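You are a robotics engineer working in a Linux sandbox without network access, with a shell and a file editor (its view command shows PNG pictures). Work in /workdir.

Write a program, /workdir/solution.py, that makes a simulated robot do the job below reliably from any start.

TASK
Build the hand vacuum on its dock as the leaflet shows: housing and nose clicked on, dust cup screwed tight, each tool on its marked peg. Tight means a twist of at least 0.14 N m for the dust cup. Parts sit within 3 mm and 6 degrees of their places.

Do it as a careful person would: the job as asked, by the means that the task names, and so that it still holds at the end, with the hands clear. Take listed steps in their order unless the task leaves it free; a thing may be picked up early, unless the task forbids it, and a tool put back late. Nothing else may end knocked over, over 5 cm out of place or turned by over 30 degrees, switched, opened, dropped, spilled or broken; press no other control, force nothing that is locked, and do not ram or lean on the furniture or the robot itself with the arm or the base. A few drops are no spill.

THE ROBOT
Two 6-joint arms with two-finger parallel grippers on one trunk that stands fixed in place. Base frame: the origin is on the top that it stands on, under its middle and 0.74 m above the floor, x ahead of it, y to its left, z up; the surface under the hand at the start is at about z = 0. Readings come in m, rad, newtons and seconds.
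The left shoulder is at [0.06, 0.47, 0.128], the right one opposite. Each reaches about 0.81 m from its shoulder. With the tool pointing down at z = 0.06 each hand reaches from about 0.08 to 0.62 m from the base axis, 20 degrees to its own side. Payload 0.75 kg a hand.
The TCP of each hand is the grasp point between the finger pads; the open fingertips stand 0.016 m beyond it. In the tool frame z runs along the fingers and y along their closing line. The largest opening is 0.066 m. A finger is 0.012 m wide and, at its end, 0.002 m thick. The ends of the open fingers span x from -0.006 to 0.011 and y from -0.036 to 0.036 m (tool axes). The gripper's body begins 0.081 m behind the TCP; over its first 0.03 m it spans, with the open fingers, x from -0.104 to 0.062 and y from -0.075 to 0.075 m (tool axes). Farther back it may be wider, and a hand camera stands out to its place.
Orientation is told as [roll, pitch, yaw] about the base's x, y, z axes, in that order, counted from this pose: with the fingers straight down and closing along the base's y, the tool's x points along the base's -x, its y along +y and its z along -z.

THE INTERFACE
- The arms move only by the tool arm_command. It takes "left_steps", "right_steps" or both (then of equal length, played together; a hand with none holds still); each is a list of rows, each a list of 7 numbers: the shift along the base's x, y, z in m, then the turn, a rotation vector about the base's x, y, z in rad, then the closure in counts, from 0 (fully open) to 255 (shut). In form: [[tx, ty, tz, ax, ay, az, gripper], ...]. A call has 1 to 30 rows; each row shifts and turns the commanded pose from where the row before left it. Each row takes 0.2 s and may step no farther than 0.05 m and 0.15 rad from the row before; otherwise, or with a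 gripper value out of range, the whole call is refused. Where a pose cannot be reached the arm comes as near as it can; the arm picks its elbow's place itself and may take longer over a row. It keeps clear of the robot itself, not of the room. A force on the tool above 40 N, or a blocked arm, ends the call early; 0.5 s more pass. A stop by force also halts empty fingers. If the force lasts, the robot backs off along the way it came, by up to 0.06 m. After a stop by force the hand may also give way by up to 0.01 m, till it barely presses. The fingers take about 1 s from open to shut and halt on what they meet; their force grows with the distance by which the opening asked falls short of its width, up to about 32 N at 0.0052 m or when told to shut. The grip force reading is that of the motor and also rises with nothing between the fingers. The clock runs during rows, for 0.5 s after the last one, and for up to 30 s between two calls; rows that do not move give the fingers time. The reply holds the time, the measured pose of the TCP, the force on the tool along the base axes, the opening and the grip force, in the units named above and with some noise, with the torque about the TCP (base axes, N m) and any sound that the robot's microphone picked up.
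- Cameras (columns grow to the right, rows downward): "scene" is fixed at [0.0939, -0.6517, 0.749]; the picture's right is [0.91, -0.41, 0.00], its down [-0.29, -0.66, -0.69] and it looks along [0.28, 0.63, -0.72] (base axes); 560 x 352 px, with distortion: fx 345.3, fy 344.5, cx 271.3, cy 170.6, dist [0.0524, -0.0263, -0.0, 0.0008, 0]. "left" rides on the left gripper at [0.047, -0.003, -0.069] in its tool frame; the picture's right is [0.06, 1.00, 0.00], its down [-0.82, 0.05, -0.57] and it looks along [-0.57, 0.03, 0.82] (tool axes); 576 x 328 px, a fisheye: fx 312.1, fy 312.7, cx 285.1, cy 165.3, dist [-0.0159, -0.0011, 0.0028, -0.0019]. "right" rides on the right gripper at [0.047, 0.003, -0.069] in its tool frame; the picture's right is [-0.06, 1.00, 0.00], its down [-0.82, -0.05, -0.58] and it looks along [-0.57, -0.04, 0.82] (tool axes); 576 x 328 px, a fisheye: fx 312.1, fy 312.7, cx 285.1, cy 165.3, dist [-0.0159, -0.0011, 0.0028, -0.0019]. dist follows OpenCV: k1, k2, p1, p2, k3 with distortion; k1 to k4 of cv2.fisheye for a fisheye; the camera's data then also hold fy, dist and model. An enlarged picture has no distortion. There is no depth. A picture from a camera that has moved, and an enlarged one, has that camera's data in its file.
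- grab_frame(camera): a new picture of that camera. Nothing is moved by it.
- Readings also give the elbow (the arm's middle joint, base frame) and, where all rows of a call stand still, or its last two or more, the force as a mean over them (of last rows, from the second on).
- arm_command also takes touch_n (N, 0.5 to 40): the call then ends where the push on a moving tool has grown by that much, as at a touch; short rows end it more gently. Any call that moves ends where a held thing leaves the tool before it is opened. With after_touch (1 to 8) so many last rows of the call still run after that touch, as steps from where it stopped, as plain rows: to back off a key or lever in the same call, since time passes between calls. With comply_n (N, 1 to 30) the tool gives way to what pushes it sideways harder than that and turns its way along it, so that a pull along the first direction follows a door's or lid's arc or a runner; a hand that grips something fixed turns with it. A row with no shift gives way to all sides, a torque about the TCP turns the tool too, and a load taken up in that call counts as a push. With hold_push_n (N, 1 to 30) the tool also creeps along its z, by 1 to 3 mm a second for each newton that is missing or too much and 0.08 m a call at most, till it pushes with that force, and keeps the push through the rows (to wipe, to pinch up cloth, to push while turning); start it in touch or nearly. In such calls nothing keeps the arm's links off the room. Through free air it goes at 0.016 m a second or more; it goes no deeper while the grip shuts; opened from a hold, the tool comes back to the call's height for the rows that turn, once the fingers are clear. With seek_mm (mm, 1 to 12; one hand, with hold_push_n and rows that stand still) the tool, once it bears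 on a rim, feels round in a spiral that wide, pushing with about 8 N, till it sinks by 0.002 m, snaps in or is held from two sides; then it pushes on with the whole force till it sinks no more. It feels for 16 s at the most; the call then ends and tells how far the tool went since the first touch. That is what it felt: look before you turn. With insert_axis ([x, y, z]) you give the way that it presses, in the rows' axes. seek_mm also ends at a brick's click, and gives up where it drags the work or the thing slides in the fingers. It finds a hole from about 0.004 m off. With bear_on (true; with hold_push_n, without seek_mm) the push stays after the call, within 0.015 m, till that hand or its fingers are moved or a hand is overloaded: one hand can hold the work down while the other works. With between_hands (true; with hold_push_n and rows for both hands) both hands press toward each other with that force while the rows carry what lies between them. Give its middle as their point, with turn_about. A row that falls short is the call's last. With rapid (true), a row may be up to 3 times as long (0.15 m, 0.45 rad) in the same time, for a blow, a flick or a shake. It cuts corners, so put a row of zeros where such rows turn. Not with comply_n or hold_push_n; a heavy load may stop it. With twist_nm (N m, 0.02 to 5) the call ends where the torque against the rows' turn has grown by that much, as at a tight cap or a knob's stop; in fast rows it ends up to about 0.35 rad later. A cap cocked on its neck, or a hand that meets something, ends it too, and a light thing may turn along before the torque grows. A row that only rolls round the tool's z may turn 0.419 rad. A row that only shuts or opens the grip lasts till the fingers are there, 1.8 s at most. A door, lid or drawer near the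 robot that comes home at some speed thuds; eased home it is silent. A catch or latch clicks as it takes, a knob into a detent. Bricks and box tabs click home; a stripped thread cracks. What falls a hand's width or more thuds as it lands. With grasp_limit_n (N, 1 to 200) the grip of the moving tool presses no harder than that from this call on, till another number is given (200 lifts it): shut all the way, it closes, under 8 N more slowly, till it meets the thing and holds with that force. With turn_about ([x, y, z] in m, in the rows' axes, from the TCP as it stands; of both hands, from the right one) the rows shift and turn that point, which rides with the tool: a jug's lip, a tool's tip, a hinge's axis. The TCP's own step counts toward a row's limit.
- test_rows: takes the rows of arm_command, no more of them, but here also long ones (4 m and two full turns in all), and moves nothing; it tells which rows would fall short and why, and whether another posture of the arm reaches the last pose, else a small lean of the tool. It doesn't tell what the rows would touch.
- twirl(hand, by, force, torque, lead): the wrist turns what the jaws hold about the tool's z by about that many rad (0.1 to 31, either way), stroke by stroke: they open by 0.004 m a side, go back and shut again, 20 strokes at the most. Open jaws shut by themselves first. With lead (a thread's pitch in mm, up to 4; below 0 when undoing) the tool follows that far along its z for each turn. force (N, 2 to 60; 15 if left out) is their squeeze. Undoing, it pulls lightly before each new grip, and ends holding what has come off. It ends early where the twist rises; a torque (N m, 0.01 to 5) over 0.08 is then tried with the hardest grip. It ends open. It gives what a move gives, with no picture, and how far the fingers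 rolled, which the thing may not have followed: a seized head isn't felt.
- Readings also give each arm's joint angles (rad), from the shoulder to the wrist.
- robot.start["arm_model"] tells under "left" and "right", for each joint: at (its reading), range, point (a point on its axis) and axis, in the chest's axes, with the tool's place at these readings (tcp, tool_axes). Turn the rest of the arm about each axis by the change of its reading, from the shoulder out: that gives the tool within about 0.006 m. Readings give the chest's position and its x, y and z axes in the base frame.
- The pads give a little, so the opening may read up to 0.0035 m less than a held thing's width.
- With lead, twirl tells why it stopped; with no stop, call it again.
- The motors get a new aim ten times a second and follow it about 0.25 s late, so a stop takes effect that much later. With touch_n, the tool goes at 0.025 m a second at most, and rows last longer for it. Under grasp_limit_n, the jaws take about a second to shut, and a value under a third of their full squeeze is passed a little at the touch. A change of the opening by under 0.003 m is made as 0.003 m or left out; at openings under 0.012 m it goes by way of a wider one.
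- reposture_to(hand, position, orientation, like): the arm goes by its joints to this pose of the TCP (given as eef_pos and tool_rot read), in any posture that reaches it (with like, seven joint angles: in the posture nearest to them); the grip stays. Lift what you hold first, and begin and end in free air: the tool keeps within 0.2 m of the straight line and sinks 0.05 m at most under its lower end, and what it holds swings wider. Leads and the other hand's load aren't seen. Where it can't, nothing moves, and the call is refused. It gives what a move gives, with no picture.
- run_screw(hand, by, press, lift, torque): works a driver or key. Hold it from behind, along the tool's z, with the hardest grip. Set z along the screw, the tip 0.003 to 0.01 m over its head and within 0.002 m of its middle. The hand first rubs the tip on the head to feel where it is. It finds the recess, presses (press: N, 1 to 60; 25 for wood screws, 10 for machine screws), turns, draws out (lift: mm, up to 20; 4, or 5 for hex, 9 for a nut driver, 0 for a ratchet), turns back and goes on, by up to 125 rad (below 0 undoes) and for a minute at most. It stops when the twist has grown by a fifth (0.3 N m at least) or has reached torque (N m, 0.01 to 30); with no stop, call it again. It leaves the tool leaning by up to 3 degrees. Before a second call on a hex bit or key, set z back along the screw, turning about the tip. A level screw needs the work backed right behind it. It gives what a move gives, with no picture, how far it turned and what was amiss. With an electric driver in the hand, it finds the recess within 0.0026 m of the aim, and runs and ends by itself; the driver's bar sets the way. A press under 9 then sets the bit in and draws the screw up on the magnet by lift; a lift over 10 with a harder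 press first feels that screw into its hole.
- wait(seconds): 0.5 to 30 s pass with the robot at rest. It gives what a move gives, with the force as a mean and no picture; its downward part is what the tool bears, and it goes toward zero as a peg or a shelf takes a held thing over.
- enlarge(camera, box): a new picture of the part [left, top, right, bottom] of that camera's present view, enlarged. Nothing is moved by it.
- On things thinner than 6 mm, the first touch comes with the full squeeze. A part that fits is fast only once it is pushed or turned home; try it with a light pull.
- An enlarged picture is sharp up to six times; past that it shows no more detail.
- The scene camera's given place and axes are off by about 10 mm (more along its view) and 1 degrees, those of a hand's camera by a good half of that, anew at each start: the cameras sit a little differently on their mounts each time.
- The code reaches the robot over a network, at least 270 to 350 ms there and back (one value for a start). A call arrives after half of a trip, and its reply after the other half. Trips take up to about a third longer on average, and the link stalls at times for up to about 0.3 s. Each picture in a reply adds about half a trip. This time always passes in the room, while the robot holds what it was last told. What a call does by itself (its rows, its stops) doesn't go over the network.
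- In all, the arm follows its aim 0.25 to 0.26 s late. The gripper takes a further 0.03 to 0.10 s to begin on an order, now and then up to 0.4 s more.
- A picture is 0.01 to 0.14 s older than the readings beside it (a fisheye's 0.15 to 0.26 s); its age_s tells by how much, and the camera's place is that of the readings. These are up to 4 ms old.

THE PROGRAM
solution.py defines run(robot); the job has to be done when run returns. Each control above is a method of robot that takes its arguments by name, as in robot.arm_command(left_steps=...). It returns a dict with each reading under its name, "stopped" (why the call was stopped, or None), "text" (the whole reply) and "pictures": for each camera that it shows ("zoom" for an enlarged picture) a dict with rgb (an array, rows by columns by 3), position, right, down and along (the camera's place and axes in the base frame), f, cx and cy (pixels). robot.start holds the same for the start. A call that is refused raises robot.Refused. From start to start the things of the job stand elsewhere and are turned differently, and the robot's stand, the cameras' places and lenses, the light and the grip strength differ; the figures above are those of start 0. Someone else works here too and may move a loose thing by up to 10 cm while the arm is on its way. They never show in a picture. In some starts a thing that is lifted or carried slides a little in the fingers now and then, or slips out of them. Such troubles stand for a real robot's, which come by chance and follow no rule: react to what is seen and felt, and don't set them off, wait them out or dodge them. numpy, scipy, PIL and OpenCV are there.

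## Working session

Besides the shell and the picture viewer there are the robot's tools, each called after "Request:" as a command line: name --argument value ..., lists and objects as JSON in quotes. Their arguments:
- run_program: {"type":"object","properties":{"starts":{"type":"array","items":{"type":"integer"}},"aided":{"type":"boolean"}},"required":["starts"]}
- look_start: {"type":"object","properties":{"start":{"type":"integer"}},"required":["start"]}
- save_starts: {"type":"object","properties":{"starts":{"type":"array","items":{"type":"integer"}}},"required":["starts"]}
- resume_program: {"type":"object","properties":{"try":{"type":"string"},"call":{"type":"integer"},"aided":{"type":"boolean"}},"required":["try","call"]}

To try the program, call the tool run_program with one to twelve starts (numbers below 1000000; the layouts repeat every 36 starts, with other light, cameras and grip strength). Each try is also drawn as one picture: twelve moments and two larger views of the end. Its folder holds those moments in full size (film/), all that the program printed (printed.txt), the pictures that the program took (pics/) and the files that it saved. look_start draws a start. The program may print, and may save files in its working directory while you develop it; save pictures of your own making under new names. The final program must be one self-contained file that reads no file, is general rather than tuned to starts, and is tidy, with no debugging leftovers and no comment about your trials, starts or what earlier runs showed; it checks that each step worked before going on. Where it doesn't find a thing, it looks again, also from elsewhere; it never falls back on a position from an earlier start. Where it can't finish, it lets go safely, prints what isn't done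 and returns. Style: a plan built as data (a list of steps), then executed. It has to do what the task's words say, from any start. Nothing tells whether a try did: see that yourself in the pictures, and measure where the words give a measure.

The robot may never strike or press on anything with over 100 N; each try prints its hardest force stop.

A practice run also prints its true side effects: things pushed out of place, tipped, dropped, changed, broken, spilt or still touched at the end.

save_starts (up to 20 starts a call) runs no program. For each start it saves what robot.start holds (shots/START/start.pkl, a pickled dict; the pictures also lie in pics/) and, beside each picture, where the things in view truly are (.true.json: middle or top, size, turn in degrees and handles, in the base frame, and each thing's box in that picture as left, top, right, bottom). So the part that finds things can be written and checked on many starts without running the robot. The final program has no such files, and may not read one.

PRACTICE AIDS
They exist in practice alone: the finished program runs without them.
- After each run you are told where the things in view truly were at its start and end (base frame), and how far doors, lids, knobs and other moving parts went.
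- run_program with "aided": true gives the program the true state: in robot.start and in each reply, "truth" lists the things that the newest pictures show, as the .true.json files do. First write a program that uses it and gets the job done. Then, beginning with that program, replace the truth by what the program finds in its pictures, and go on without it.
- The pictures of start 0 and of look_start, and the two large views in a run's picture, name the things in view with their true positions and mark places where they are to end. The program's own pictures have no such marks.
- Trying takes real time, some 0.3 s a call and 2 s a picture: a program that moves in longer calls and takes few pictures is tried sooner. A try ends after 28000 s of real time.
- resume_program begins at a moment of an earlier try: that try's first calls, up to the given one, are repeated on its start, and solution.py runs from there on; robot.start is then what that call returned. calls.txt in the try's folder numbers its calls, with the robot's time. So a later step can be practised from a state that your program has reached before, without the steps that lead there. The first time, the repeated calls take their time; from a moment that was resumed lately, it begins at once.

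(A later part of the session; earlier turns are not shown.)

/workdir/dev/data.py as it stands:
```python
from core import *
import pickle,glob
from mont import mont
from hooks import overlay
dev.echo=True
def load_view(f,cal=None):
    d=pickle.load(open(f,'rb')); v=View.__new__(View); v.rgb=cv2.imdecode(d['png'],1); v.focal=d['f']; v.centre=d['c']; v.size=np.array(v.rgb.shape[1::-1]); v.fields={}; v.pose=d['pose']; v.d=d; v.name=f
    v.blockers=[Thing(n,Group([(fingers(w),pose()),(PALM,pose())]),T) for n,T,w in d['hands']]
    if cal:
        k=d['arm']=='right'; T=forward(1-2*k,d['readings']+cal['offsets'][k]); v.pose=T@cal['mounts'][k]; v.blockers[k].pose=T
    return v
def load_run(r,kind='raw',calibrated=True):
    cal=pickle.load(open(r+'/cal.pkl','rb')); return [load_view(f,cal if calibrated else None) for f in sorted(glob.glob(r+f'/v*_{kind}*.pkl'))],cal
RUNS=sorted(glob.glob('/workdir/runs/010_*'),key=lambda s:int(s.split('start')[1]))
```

```bash
cd /workdir; cat src/g_finding.py; cat dev/dry.py dev/hooks.py dev/quiet.py dev/exp_a.py dev/build.py tmp/ed.py
```

```text
# ---------------------------------------------------------------- finding things

Guess = namedtuple('Guess', 'thing evidence share')


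def evidence(view, things, shifts=np.zeros((1, 3)), leeway=0.7 * MM):
    """How much the picture speaks for each thing at each shift, counted in spots."""
    if len(shifts) > 2000:
        return np.hstack([evidence(view, things, half, leeway) for half in np.array_split(shifts, 2)])
    pixels = leeway * view.focal / norm(things[0].centre - view.eye)
    blur = min((0, 1, 2, 4, 8, 12), key=lambda blur: abs(np.hypot(blur, 1) - pixels))
    lines, lens, scores = view.lines(blur, masked=True), view.lens, []
    moves = (lens @ shifts.T).astype(np.float32)[:, :, None]
    for thing in things:
        points, tangents, weights, spots, paints = thing.shape.sketch(local(thing.pose, view.eye))
        rays = lens @ (carry(thing.pose, np.vstack([points, spots])) - view.eye).T
        count, runs = len(points), lens @ thing.pose[:3, :3] @ tangents.T
        wanted = -doubled(unit((runs[:2] * rays[2, :count] - rays[:2, :count] * runs[2]).T))
        x, y, z = moves + rays.astype(np.float32)[:, None]
        x, y = x / np.maximum(z, MM), y / np.maximum(z, MM)
        found = unpacked(lines, x[:, :count], y[:, :count])
        agree = np.clip(found[..., 0] * wanted[:, 0] + found[..., 1] * wanted[:, 1], 0, 1)
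        scores.append((agree - 0.3 * found[..., 2]) @ weights.astype(np.float32))
        if len(spots):
            x, y, (_, rows, columns) = x[:, count:] / 2, y[:, count:] / 2, view.tones.shape
            y = np.where((y > 0) & (y < rows - 1), y + paints.astype(np.float32) * rows, -9)
            scores[-1] += 0.4 * unpacked(view.tones.reshape(-1, columns), x, y).sum(1)
    return np.array(scores)


def certainty(view, thing):
    """The evidence for a part as a share of the most that there could be."""
    _, _, weights, _, paints = thing.shape.sketch(local(thing.pose, view.eye))
    return evidence(view, [thing]).item() / (0.7 * weights.sum() + 0.4 * np.where(paints, 1, 0.15).sum())


def level_grid(across, along, step):
    return grid(np.arange(-across, across + 1e-6, step), np.arange(-along, along + 1e-6, step), [0])


def best_guesses(things, shifts, scores, count, alike=3):
    """The things that score best, each at its best shift. Few of one name point the same way."""
    guesses = []
    for k in np.argsort(-scores.max(1)):
        twins = [other for other in guesses if other.name == things[k].name
                 and other.pose[:3, 2] @ things[k].pose[:3, 2] > 0.8]
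        if len(twins) < alike:
            guesses.append(things[k].at(shifted(things[k].pose, shifts[scores[k].argmax()])))
        if len(guesses) == count:
            break
    return guesses


def find_dock(views):
    """The view that shows the dock best and the dock in it, which may yet be some degrees off."""
    shifts, found = level_grid(0.2, 0.2, 0.01), []
    for view in views:
        middle = view.on_level(view.size[None] / 2, BOARD_TOP)[0]
        turned = [Thing('dock', DOCK, pose(middle, about(2, angle))) for angle in np.arange(30) * np.pi / 15]
        for dock in best_guesses(turned, shifts, evidence(view, turned, shifts, 6 * MM), 3):
            locate(view, dock, spread(8, 18, 3, 5), scales=[1])
            found.append((evidence(view, [dock]).item(), view, dock))
        if max(score for score, _, _ in found) > 90:
            break
    log('dock guesses', np.round([f[0] for f in found], 1))  #DEV
    if not found:
        raise Unseen('no picture shows the dock')
    return max(found, key=lambda entry: entry[0])[1:]


def find_upright(views, name, shape, middle, across, along):
    """A big thing that stands about square to the robot, somewhere round the middle."""
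    thing = Thing(name, shape, pose(middle))
    for reach, step in ((1, 8 * MM), (0.1, 2 * MM)):
        shifts = level_grid(across * reach, along * reach, step)
        turned = [thing.at(thing.pose @ pose(axes=about(2, k * step / shape.radius))) for k in range(-3, 4)]
        scores = sum(evidence(view, turned, shifts, step) for view in views)
        thing, = best_guesses(turned, shifts, scores, 1)
    log(name, thing.pose[:3, 3], yaw(thing.pose) / DEG, scores.max())  #DEV
    return thing


def ground(points, floors):
    """The height of the table, the board or the dock's plate under each point."""
    height = np.zeros(points.shape[:-1])
    for floor in floors:
        slab = PLATE if floor.shape is DOCK else floor.shape
        over = slab.distance(local(floor.pose, points) * (1, 1, 0) + slab.middle) < 0
        height = np.maximum(height, over * (floor.pose[2, 3] + slab.corners[:, 2].max()))
    return height


def resting(name, axes, spot, floors):
    """The part with these axes and its middle over the spot, let down on the ground."""
    shape = PARTS[name]
    corners = (shape.corners - shape.middle) @ axes.T
    middle = np.r_[spot[:2], (ground(corners + spot, floors) - corners[:, 2]).max()]
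    return Thing(name, shape, pose(middle - axes @ shape.middle, axes))


def attitudes(name):
    """Axes of the part as it may stand or lie on level ground."""
    spins = [0] if PARTS[name].round else np.arange(6) * np.pi / 6
    ways = [*grid([0], (0, np.pi), spins), *grid(np.arange(20) * np.pi / 10, [LYING[name] * DEG], [0])]
    return [about(2, heading) @ about(1, tilt) @ about(2, spin) for heading, tilt, spin in ways]


TABLE_ROWS, TABLE_COLUMNS = 126, 262
TABLE = grid(np.arange(TABLE_ROWS) * 5 + 20, np.arange(TABLE_COLUMNS) * 5 - 655, [28]) * MM


def peaks(values, least):
    """The spots of the table where the values peak, the highest first."""
    values = values.reshape(TABLE_ROWS, TABLE_COLUMNS).astype(np.float32)
    found = np.flatnonzero((values == cv2.dilate(values, np.ones((9, 9)))) & (values > least))
    return list(TABLE[found[np.argsort(-values.ravel()[found])]])


def odd_spots(views, known):
    """Spots where the views agree on colours or bent edges that no known thing accounts for."""
    votes, voters = np.zeros((2, len(TABLE)))
    for view in views:
        mask = view.open_ground(known)[::2, ::2]
        field = cv2.resize(view.field(0), mask.shape[::-1], interpolation=cv2.INTER_AREA)
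        colour = (1 + unpacked(view.tones[[2, 4, 5, 6, 7]].max(0))) / 2
        layers = np.dstack([field, norm(field), colour, np.ones_like(mask)]) * mask[..., None]
        layers = cv2.GaussianBlur(layers, (0, 0), 0.007 * view.focal / view.eye[2])
        odd = 3 * (layers[..., 2] - norm(layers[..., :2])) + layers[..., 3]
        pixels = view.project(TABLE).reshape(TABLE_ROWS, TABLE_COLUMNS, 2) / 2
        vote, voter = sample(np.dstack([odd, layers[..., 4]]) * mask[..., None], pixels).reshape(-1, 2).T
        votes, voters = votes + vote, voters + voter
    return peaks(votes / (voters + 0.3), 0.08)


def likely_spots(views, name, known, floors):
    """Spots where the part, standing or lying, would fit the views best."""
    things = [resting(name, axes, np.zeros(3), ()) for axes in attitudes(name)[::2]]
    shifts = TABLE * (1, 1, 0) + np.outer(ground(TABLE, floors), UP)
    scores, voters = np.zeros((len(things), len(TABLE))), np.zeros(len(TABLE))
    for view in views:
        seen = view.shows(shifts + 0.025 * UP, known)
        if seen.any():
            scores[:, seen] += evidence(view, things, shifts[seen], 4 * MM)
        voters += seen
    return peaks(scores.max(0) / (voters + 1), 0)


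def clashes(thing, others):
    """Whether the thing reaches deep into any of the others."""
    points = carry(thing.pose, np.vstack([thing.shape.corners, thing.shape.middle]))
    return any(other.shape.distance(local(other.pose, points)).min() < -8 * MM
               or norm(other.centre - thing.centre) < 28 * MM for other in others)


def refine(views, thing, flat):
    """Shifts and turns a part in ever smaller steps to where the views speak most for it."""
    turns = np.vstack([np.zeros(3), UP, -UP] if flat else [np.zeros(3), np.eye(3), -np.eye(3)])
    for step in np.array([4, 2.5, 1.5, 1]) * MM:
        tries = [thing.at(nudged(thing.pose, np.r_[0, 0, 0, vector], thing.centre))
                 for vector in turns * 1.4 * step / thing.shape.radius]
        nudges = grid(*[np.arange(-2, 3)] * 3) * step * (1, 1, 0.3 if flat else 0.8)
        scores = sum(evidence(view, tries, nudges, 0.7 * step) for view in views)
        thing, = best_guesses(tries, nudges, scores, 1)
    return Guess(thing, scores.max() / len(views), np.mean([certainty(view, thing) for view in views]))


def explain(views, spot, names, known, floors):
    """The parts that may lie at the spot, the likeliest first."""
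    around = spot + level_grid(0.03, 0.03, 0.02)
    worth = [view.shows(around, known).mean() ** 3 * min(unit(view.eye - spot)[2], 0.85)
             / norm(view.eye - spot) for view in views]
    views = [views[k] for k in np.argsort(worth)[::-1][:5] if worth[k] > 0.2 * max(worth)]
    if not views:
        return []
    ways = level_grid(0.048, 0.048, 0.048)
    slope = np.cross(ground(spot + ways, floors) @ ways, UP).round(6)
    things = [resting(name, axes, spot, floors) for name in names for axes in attitudes(name)]
    if slope.any():
        tip = np.r_[0, 0, 0, 19 * DEG * unit(slope)]
        things += [thing.at(nudged(thing.pose, tip, thing.centre)) for thing in things]
    shifts = level_grid(0.036, 0.036, 0.004)
    scores = sum(evidence(view, things, shifts, 3 * MM) for view in views[:3])
    things = best_guesses(things, shifts, scores, 8, alike=2)
    if not slope.any():
        things = [resting(thing.name, thing.pose[:3, :3], thing.centre, floors) for thing in things]
    guesses = [refine(views, thing, flat=not slope.any()) for thing in things]
    return ranked(guess for guess in guesses if not clashes(guess.thing, known))


def ranked(guesses):
    return sorted(guesses, key=lambda guess: -guess.evidence)


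def find_parts(views, names, known, floors):
    """Finds as many of the named parts as it can: the plain ones first, then the rest among them."""
    found = []
    for least in (0.45, 0.25):
        taken = [*known, *(guess.thing for guess in found)]
        left = [name for name in names if all(name != thing.name for thing in taken)]
        spots = odd_spots(views, taken)[:len(left) + 5] if left else []
        if least < 0.45:
            spots += [spot for name in left for spot in likely_spots(views, name, taken, floors)[:2]]
        guesses = []
        for k, spot in enumerate(spots):
            if all(norm(spot - other) > 0.02 for other in spots[:k]):
                own = explain(views, spot, left, taken, floors)  #DEV
                log('  spot', spot[:2], [(g.thing.name.split()[0], int(g.evidence), round(float(g.share), 2), int(lean(g.thing.pose) / DEG)) for g in own[:5]])  #DEV
                guesses += own; continue  #DEV
                guesses += explain(views, spot, left, taken, floors)
        for guess in ranked(guesses):
            if guess.thing.name in left and not clashes(guess.thing, taken):
                left.remove(guess.thing.name)
                taken.append(guess.thing)
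                found += [guess] * bool(guess.share > least)
    return found
"""python3 dev/dry.py [starts]: the whole job with perfect eyes and arms; tests control flow and the planners"""
from data import *
import core,json,time,sys,traceback,os
class Fake:
    class Refused(Exception): pass
    def __init__(s,st): s.start=pickle.load(open(f'/workdir/shots/{st%36}/start.pkl','rb'))
    def wait(s,**k): return {}
def truth(st):
    T={}
    for f in glob.glob(f'/workdir/shots/{st%36}/pics/*.true.json'):
        d=json.load(open(f)); d=d if isinstance(d,list) else d.get('things',d); T.update({t['name']:t for t in d})
    return T
def world(st,rng):
    T=truth(st); b=T['hand vacuum board']['centre']; l=T.get('hand vacuum leaflet',{'centre':(0.61,-0.03)})['centre']; d=T['charging dock']
    W={'board':Thing('board',BOARD,pose((b[0],b[1],0))),'leaflet':Thing('leaflet',LEAFLET,pose((l[0],l[1],0))),'dock':Thing('dock',DOCK,pose((*d['centre'][:2],BOARD_TOP),about(2,d['yaw']*DEG)))}
    for n,sh in PARTS.items():
        if n not in T: continue
        t=T[n]; tilt=(t.get('tilt',0) or 0)*DEG
        R=about(2,rng.uniform(0,7))@about(1,tilt); c=sh.corners@R.T; W[n]=Thing(n,sh,pose(np.array(t['centre'])-(c.min(0)+c.max(0))/2,R))
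    gt=pickle.load(open('/workdir/tmp/gt.pkl','rb')).get(f'/workdir/runs/010_start{st}',{})
    for n,(p,s) in gt.items(): W[n]=Thing(n,PARTS[n],p)
    for n,sh in PARTS.items():
        while n not in W:
            t=resting(n,np.eye(3),np.r_[rng.uniform((0.2,-0.38),(0.46,0.38)),0],[W['board']])
            if min(o.shape.distance(local(o.pose,t.centre[None]))[0] for k,o in W.items() if k!='board')>0.05: W[n]=t
    return W
class V:
    def __init__(s,arm): s.pose=arm.pose@arm.mount; s.eye=s.pose[:3,3]
stats=dict(rows=0,pics=0)
def send(s,aims,hold=2,**o):
    stats['rows']+=len(aims)+hold+4
    if len(aims): s.cell.state[s.name+'_joint angles']=np.insert(aims[-1],2,0)
    s.cell.state[s.name+'_grip_width']=s.grip.width if s.grips and s.grip else WIDEST*(1-s.closure/255)
    if s.load: s.load.pose=s.pose@invert(s.grasp)
def aim_for(s,q,push=0):
    if push>15: s.cell.heard='snap'
    if push==4: s.cell.turns=getattr(s.cell,'turns',0)+1
    s.cell.state[s.name+'_moment']=[0,0,0.6*(push==4 and s.cell.turns>140)]
    return q
def picture(s,*a): stats['pics']+=1; return V(s)
Arm.send,Arm.aim_for,Arm.picture,Arm.reset_aim=send,aim_for,picture,lambda s:setattr(s,"aim_known",True)
core.locate=lambda *a,**k:0.5; core.search=lambda *a,**k:None; core.fit=lambda v,t,*a,**k:np.full((len(t),len(v)),0.5); core.certainty=lambda *a:0.7
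core.refine=lambda v,t,flat:Guess(t,50,0.7); core.explain=lambda *a:[]; core.keep=lambda *a,**k:None; dev.checkpoint=lambda *a:None; dev.strokes=1
if __name__=='__main__':
    starts=list(map(int,sys.argv[1:])) or range(36); out=[]
    def lg(*a):
        if len(starts)==1 and os.environ.get('V'): print(*a)
        a0=str(a[0]).strip()
        if a0=='=====' and a[1].action=='put': out.append(' '+a[1].part[:4]+':')
        if a0=='plan': out.append('%s%d%s'%(a[2][0],a[4],'(%.1f)'%a[1] if isinstance(a[5],str) else '>'))
        if a0=='grip': out.append('[%s%d %.1f]'%(a[2][0],a[3],a[4]))
        if a0=='stroke': out.append('[%s%d by %d %.1f]'%(a[1][0],a[3],a[5],a[7]))
        if a0.startswith('#'): out.append('<<%s>>'%a[1])
    core.log=lg; core.print=lambda *a:None
    if len(starts)>1: dev.trouble=lambda:None
    for st in starts:
        job=Job(Fake(st)); cell=job.cell; cell.state=dict(cell.state); out.clear(); t0=time.process_time(); stats.update(rows=0,pics=0)
        for a in cell.arms: cell.park(a)
        job.things.clear(); job.things.update(world(st,np.random.default_rng(st))); job.done=set(PLAN[:1])
        core.MOST_SETBACKS=3; job.carry_out(); job.clear_hands()
        print(st,''.join(out),'| left',len(job.left),'cpu %.0f s, robot %.0f s, %d pics'%(time.process_time()-t0,stats['rows']*0.2,stats['pics']),flush=True)
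"""development hooks (stripped from the final program)"""
import os; os.environ['OPENBLAS_NUM_THREADS']='1'
import pickle,time,cv2,numpy as np,traceback,sys
np.set_printoptions(precision=4,suppress=True,linewidth=200)
PLAIN={'stops so far','t','text','stopped','pictures','chest position','chest axes','truth'}
class Dev:
    n=0; t=0; k=0; truth=None; file=None; echo=False; cell=None; cp=None; stop_at=None; strokes=14; cps=0; troubles=0; most=99
    def grip(s,stroke): return 20
    def call(s,cell,control,arguments,reply):
        s.n+=1; s.t=reply.get('t',s.t); s.cell=cell
        if reply.get('truth'): s.truth={t['name']:t for t in reply['truth']}
        extra={k:v for k,v in reply.items() if k not in PLAIN and not k.startswith(('left_','right_')) and 'joints allow' not in k and 'it has an f' not in k}
        if reply.get('stopped') or extra: log('  !!',control,reply.get('stopped'),str(extra)[:400])
        s.reply=reply
    def told(s,name):
        if s.truth and name in s.truth: log('      truth',s.truth[name])
    def trouble(s):
        log('   at',[(f.name,f.lineno) for f in traceback.extract_tb(sys.exc_info()[2])]); s.troubles+=1
        if s.troubles>s.most: raise SystemError('too many troubles')
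    def ending(s):
        import resource; log('peak MB',resource.getrusage(resource.RUSAGE_SELF).ru_maxrss//1024)
        if sys.exc_info()[0]: log(traceback.format_exc())
    def check(s,things):
        import json,glob
        T={}
        for f in glob.glob('/workdir/shots/%d/pics/*.true.json'%(s.start()%36)):
            d=json.load(open(f)); d=d if isinstance(d,list) else d.get('things',d); T.update({t['name']:t for t in d})
        o=[]
        for n,t in T.items():
            if n.split()[0] in ('hand','charging'): continue
            if n not in things: o.append(n+' MISSING'); continue
            c=things[n].shape.corners@things[n].pose[:3,:3].T+things[n].pose[:3,3]; e=np.linalg.norm((c.min(0)+c.max(0))/2-t['centre'])*1e3; a=np.degrees(np.arccos(np.clip(things[n].pose[2,2],-1,1)))-(t.get('tilt') or 0)
            if e>16 or (abs(a)>12 and 'foam' not in n): o.append('%s off %.0f mm %.0f deg'%(n,e,a))
        log('survey check',o)
    def checkpoint(s,job,step):
        tag=(step.action+' '+step.part).strip().replace(' ','_')
        if os.path.exists('cp_%s.pkl'%tag): s.cps+=1; tag+='_%d'%s.cps
        arms=[{k:(v.name if k=='load' and v else tuple(v) if k=='grip' and v else v) for k,v in a.__dict__.items() if k!='cell'} for a in job.cell.arms]
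        pickle.dump(dict(call=s.n,done=[(d.action,d.part) for d in job.done],things={k:t.pose for k,t in job.things.items() if isinstance(k,str)},arms=arms,heard=job.cell.heard,setbacks=job.cell.setbacks),open('cp_%s.pkl'%tag,'wb')); log('checkpoint',tag,'call',s.n)
        if s.stop_at==(step.action,step.part): raise KeyboardInterrupt('planned stop') if 0 else SystemError('planned stop')
    def restore(s,job,f,g):
        d=pickle.load(open(f,'rb')); shapes=dict(g['PARTS'],dock=g['DOCK'],board=g['BOARD'],leaflet=g['LEAFLET']); job.things.clear(); s.n=d['call']
        job.done={p for p in g['PLAN'] if (p.action,p.part) in d.get('done',[])}; job.cell.heard=d.get('heard',''); job.cell.setbacks=d.get('setbacks',0)
        job.things.update({k:g['Thing'](k,shapes[k],p) for k,p in d['things'].items()})
        for a,v in zip(job.cell.arms,d['arms']): a.__dict__.update(v); a.load=job.things.get(a.load); a.grip=a.grip and g['Grip'](*a.grip)
    def resume(s,job,g):
        if s.cp: s.restore(job,s.cp,g)
    def start(s): return int(os.getcwd().split('start')[-1].split('_')[0])
dev=Dev()
def log(*a):
    if dev.echo: print(*a); return
    if dev.file is None: dev.file=open('log.txt','w')
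    print('%4d %5.0f %4.0f'%(dev.n,dev.t,time.process_time()),*a,file=dev.file,flush=True)
def overlay(view,things,others=()):
    im=(255*(view.rgb[...,::-1]/255.)**0.7).astype(np.uint8).copy()
    for t in things:
        for u in view.trace(t,[*things,*others],spacing=8)[1]: cv2.circle(im,tuple(np.round(u*8).astype(int)),8,(0,0,255),-1,16,3)
    return im
def keep(tag,view,things=(),others=(),**more):
    if dev.echo: return
    dev.k+=1; name='v%03d_%s'%(dev.k,tag.replace(' ','_'))
    cell=view.arm.cell
    d=dict(png=cv2.imencode('.jpg',view.rgb,[1,98,cv2.IMWRITE_JPEG_SAMPLING_FACTOR,cv2.IMWRITE_JPEG_SAMPLING_FACTOR_444])[1],f=view.focal,c=view.centre,pose=view.pose,arm=view.arm.name,readings=view.readings,hands=[(b.name,b.pose,b.shape.members[0][0].members[0][1][1,3]*2) for b in view.blockers],
           things={t.name:t.pose for t in things},world={k:t.pose for k,t in cell.things.items()},truth=dev.truth,call=dev.n,**more)
    pickle.dump(d,open(name+'.pkl','wb')); cv2.imwrite(name+'.jpg',overlay(view,list(things),others),[1,80]); log('    kept',name)
import builtins
_said=[]
def print(*a): _said.append(' '.join(map(str,a)))
_run=run
def run(robot):
    try: _run(robot)
    except SystemError: pass
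    left=[s[10:] for s in _said if s.startswith('Not done')]
    builtins.print('LEFT',len(left),left[:1],[s[9:70] if s.startswith('Set') else s for s in _said if not s.startswith(('Done','Not done'))])

dev.most = 5
exec(open('/workdir/dev/quiet.py').read())
"""python3 dev/build.py [final | dev/exp_x.py]  -> solution.py (and dev/core.py for offline use)"""
import sys,glob,re
src=''.join(open(f).read() for f in sorted(glob.glob('/workdir/src/*.py')))
arg=sys.argv[1] if len(sys.argv)>1 else ''
devsrc="import os,sys; os.environ['OPENBLAS_NUM_THREADS']='1'; sys.path.insert(0,'/workdir/dev')\n"+src
open('/workdir/dev/core.py','w').write(devsrc)
if arg=='final': out=''.join(l for l in src.splitlines(True) if not l.rstrip().endswith('#DEV'))
elif arg=='core': sys.exit()
else: out=devsrc+(open(arg).read() if arg else '')
open('/workdir/solution.py','w').write(out); compile(out,'solution.py','exec'); print(len(out.splitlines()),'lines')
def sub(f,a,b,n=1):
    f='/workdir/src/'+[x for x in __import__('os').listdir('/workdir/src') if x.startswith(f)][0]
    s=open(f).read(); assert s.count(a)>=1,(f,a); assert n==0 or s.count(a)==1,('many',f,a); open(f,'w').write(s.replace(a,b))
def between(f,a,b,new):
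    f='/workdir/src/'+[x for x in __import__('os').listdir('/workdir/src') if x.startswith(f)][0]
    s=open(f).read(); i=s.index(a); j=s.index(b,i+1) if b else len(s); open(f,'w').write(s[:i]+new+s[j:])
```

```bash
cd /workdir; cat dev/t_band.py dev/t_wide.py dev/t_why.py dev/fake.py; cp -r src tmp/src_run017
```

```text
from data import *
shape=PARTS['wide nozzle']
for height in (10,11,12,13,14):
  for depth in (8,10,11):
    o=[]
    for tilt in (37.5,45,52.5,60):
        axes=pointing(0*DEG,tilt*DEG); T=pose((height*UP-axes@(3,0,depth))*MM,axes)
        way=backed(T[None],np.linspace(0,RUN_UP,9)[:,None]); shut=shape.distance(carry(T,finger_points(26*MM))).min()
        op=[o for o in np.minimum(np.arange(12,30,4)+26,66) if shape.distance(carry(way,finger_points(o*MM))).min()>4.4*MM]
        low=carry(T,finger_points(26*MM))[:,2].min(); palm=(carry(T,PALM_BALLS[:,:3])[:,2]-PALM_BALLS[:,3]).min()
        o.append('%4.1f op%s tip%4.1f palm%3.0f'%(shut*1e3,op[0] if op else '--',low*1e3,palm*1e3))
    print(height,depth,' | '.join(o))
from fake import *
import sys
run,tag,name=sys.argv[1:4]
job=job_at(run,tag); cell=job.cell; cell.state=dict(cell.state)
for a in cell.arms:
    put(a,inverse(a.side, pose((0.27, 0.42 * a.side, 0.3), pointing(-0.3 * a.side, 0.2)))-a.offsets)
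step=PUTTING[name]; thing=job.things[name]; seat=shifted(job.seat(step),UP*step.drop*MM); rise=(step.depth-step.drop)*MM+HEADROOM
print('dock',job.things['dock'].centre,yaw(job.things['dock'].pose)/DEG,'seat',seat[:3,3]); print('part',thing.centre,thing.pose[:3,2])
kinds=grips(name)
now={a.name:grip_costs(cell,a,thing,kinds).min(1) for a in cell.arms}
last={a.name:grip_costs(cell,a,thing.at(seat),kinds,rise).min(1) for a in cell.arms}
for k in range(len(kinds.tilts)):
    T=kinds.poses[k,0]; row=[now['left'][k],now['right'][k],last['left'][k],last['right'][k]]
    if np.isfinite(row).any(): print('w %.0f op %.0f tilt %4.0f head %4.0f z %.0f'%(kinds.widths[k]*1e3,kinds.openings[k]*1e3,kinds.tilts[k]/DEG,np.arctan2(-T[0,1],T[1,1])/DEG,T[2,3]*1e3),np.round(row,2))
print(sorted({(round(w*1e3),round(t/DEG)) for w,t in zip(kinds.widths,kinds.tilts)}))
from fake import *
import sys
run,tag,name=sys.argv[1:4]
job=job_at(run,tag); cell=job.cell; cell.state=dict(cell.state)
for a in cell.arms:
    put(a,inverse(a.side, pose((0.27, 0.42 * a.side, 0.3), pointing(-0.3 * a.side, 0.2)))-a.offsets)
thing=job.things[name]; print('part',thing.centre,thing.pose[:3,2]); kinds=grips(name); arm=cell.nearer_arm(thing.centre)
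names=['table','self']+[t.name for t in cell.obstacles([name])]; rows=[]
for k in range(len(kinds.tilts)):
    for j,T in enumerate(thing.pose@kinds.poses[k]):
        q=inverse(arm.side,np.array([T,backed(T,RUN_UP),shifted(T,UP*LIFT)]))
        if not reachable(q).all(): continue
        r=cell.rooms(arm,q,kinds.openings[k],NOTHING,[name],True).min(0)
        rows.append((r.min(),names[r.argmin()],kinds.widths[k],kinds.tilts[k]/DEG,T[2,1],r[0]))
for r in sorted(rows,reverse=True)[:8]: print('%.4f %s w %.3f tilt %.0f slant %.2f table %.4f'%r)
from data import *
class FakeRobot:
    class Refused(Exception): pass
    def __init__(s,start): s.start=pickle.load(open(f'/workdir/shots/{start%36}/start.pkl','rb'))
def job_at(run,part):
    job=Job(FakeRobot(int(run.split('start')[1]))); dev.restore(job,f'/workdir/runs/{run}/cp_{part}.pkl',globals()); return job
def put(arm,readings): arm.cell.state[arm.name+'_joint angles']=np.insert(readings,2,0)
```

```bash
cd /workdir; python3 dev/build.py core; cd dev; python3 t_band.py; python3 t_wide.py 017_start74 put_wide_nozzle_1 'wide nozzle' | cut -c1-400
```

```text
10 8 -4.6 op54 tip-0.6 palm 40 | -2.0 op46 tip-0.6 palm 27 | -0.5 op38 tip-0.4 palm 14 | -0.5 op38 tip-0.1 palm -0
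10 10 -3.8 op54 tip 1.0 palm 41 | -1.6 op42 tip 0.8 palm 28 | -0.5 op38 tip 0.8 palm 15 | -0.5 op38 tip 0.9 palm  1
10 11 -3.6 op50 tip 1.8 palm 42 | -2.0 op42 tip 1.5 palm 29 | -0.5 op38 tip 1.4 palm 15 | -0.5 op38 tip 1.4 palm  1
11 8 -4.9 op54 tip 0.4 palm 41 | -2.2 op46 tip 0.4 palm 28 | -1.0 op38 tip 0.6 palm 15 | -0.5 op38 tip 0.9 palm  1
11 10 -4.1 op50 tip 2.0 palm 42 | -2.5 op42 tip 1.8 palm 29 | -0.5 op38 tip 1.8 palm 16 | -0.5 op38 tip 1.9 palm  2
11 11 -3.7 op50 tip 2.8 palm 43 | -2.5 op42 tip 2.5 palm 30 | -0.5 op38 tip 2.4 palm 16 | -0.5 op38 tip 2.4 palm  2
12 8 -5.2 op54 tip 1.4 palm 42 | -2.5 op46 tip 1.4 palm 29 | -1.1 op38 tip 1.6 palm 16 | -0.5 op38 tip 1.9 palm  2
12 10 -4.0 op50 tip 3.0 palm 43 | -2.7 op42 tip 2.8 palm 30 | -0.5 op38 tip 2.8 palm 17 | -0.5 op38 tip 2.9 palm  3
12 11 -4.0 op50 tip 3.8 palm 44 | -2.6 op42 tip 3.5 palm 31 | -1.0 op38 tip 3.4 palm 17 | -0.5 op38 tip 3.4 palm  3
13 8 -5.0 op54 tip 2.4 palm 43 | -3.3 op46 tip 2.4 palm 30 | -1.5 op42 tip 2.6 palm 17 | -0.7 op38 tip 2.9 palm  3
13 10 -4.4 op54 tip 4.0 palm 44 | -3.0 op46 tip 3.8 palm 31 | -1.0 op42 tip 3.8 palm 18 | -0.5 op38 tip 3.9 palm  4
13 11 -4.3 op50 tip 4.8 palm 45 | -3.0 op46 tip 4.5 palm 32 | -1.4 op38 tip 4.4 palm 18 | -0.5 op38 tip 4.4 palm  4
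14 8 -5.3 op54 tip 3.4 palm 44 | -3.6 op46 tip 3.4 palm 31 | -1.8 op42 tip 3.6 palm 18 | -1.0 op38 tip 3.9 palm  4
14 10 -4.7 op54 tip 5.0 palm 45 | -3.3 op46 tip 4.8 palm 32 | -1.6 op42 tip 4.8 palm 19 | -1.0 op38 tip 4.9 palm  5
14 11 -5.1 op54 tip 5.8 palm 46 | -3.2 op46 tip 5.5 palm 33 | -1.5 op42 tip 5.4 palm 19 | -1.1 op38 tip 5.4 palm  5
dock [ 0.4264 -0.1877  0.0313] -90.24606772817374 seat [ 0.434  -0.2798  0.0296]
part [ 0.4429 -0.362   0.0251] [ 0.9855  0.0103 -0.1692]
w 26 op 38 tilt -105 head   -0 z 13 [ inf 1.17  inf  inf]
w 26 op 38 tilt -105 head  165 z 13 [ inf 1.72  inf  inf]
w 26 op 38 tilt  -90 head   -0 z 15 [ inf 1.39  inf  inf]
w 26 op 38 tilt  -75 head   -0 z 17 [ inf 1.89  inf  inf]
w 26 op 38 tilt  -60 head   45 z 19 [ inf  inf  inf 1.37]
w 26 op 42 tilt  -45 head   60 z 22 [ inf  inf  inf 1.22]
w 26 op 54 tilt  -30 head   45 z 23 [inf inf inf 0.6]
w 26 op 46 tilt  -30 head   60 z 23 [ inf  inf  inf 1.86]
w 26 op 54 tilt  -30 head  135 z 23 [ inf  inf  inf 0.99]
w 26 op 42 tilt   45 head   60 z 26 [ inf  inf  inf 1.81]
w 26 op 38 tilt   60 head  105 z 25 [ inf  inf  inf 2.32]
w 26 op 38 tilt   90 head   -0 z 21 [ inf 0.56  inf  inf]
w 26 op 38 tilt  105 head   -0 z 19 [ inf 0.53  inf  inf]
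w 26 op 38 tilt  120 head   -0 z 17 [ inf 0.78  inf  inf]
w 23 op 35 tilt  -60 head   90 z 36 [inf inf inf 1.8]
w 23 op 35 tilt   60 head   90 z 42 [ inf  inf  inf 1.76]
w 23 op 35 tilt   75 head   90 z 40 [ inf  inf  inf 2.34]
w 56 op 66 tilt  -60 head   -0 z 57 [ inf  inf  inf 0.06]
w 56 op 66 tilt  -45 head   -0 z 58 [ inf  inf  inf 0.15]
w 56 op 66 tilt  -30 head   -0 z 60 [inf inf inf  0.]
w 56 op 66 tilt  -15 head   -0 z 61 [ inf  inf  inf 0.07]
w 56 op 66 tilt    0 head   -0 z 62 [ inf  inf  inf 0.14]
w 56 op 66 tilt   15 head   -0 z 63 [ inf  inf  inf 0.02]
w 56 op 66 tilt   30 head   -0 z 63 [ inf  inf  inf 0.24]
w 56 op 66 tilt   45 head   -0 z 63 [ inf  inf  inf 0.04]
w 56 op 66 tilt   60 head   -0 z 62 [ inf  inf  inf 0.23]
w 56 op 66 tilt   75 head   -0 z 61 [ inf  inf  inf 0.35]
w 56 op 66 tilt   90 head   -0 z 60 [inf inf inf 0.5]
[(23, -165), (23, -150), (23, -135), (23, -120), (23, -105), (23, -90), (23, -75), (23, -60), (23, 60), (23, 75), (23, 90), (23, 105), (23, 120), (23, 135), (23, 150), (23, 165), (23, 180), (26, -165), (26, -150), (26, -135), (26, -120), (26, -105), (26, -90), (26, -75), (26, -60), (26, -45), (26, -30), (26, -15), (26, 0), (26, 15), (26, 30), (26, 45), (26, 60), (26, 75), (26, 90), (26, 105), (26,
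```

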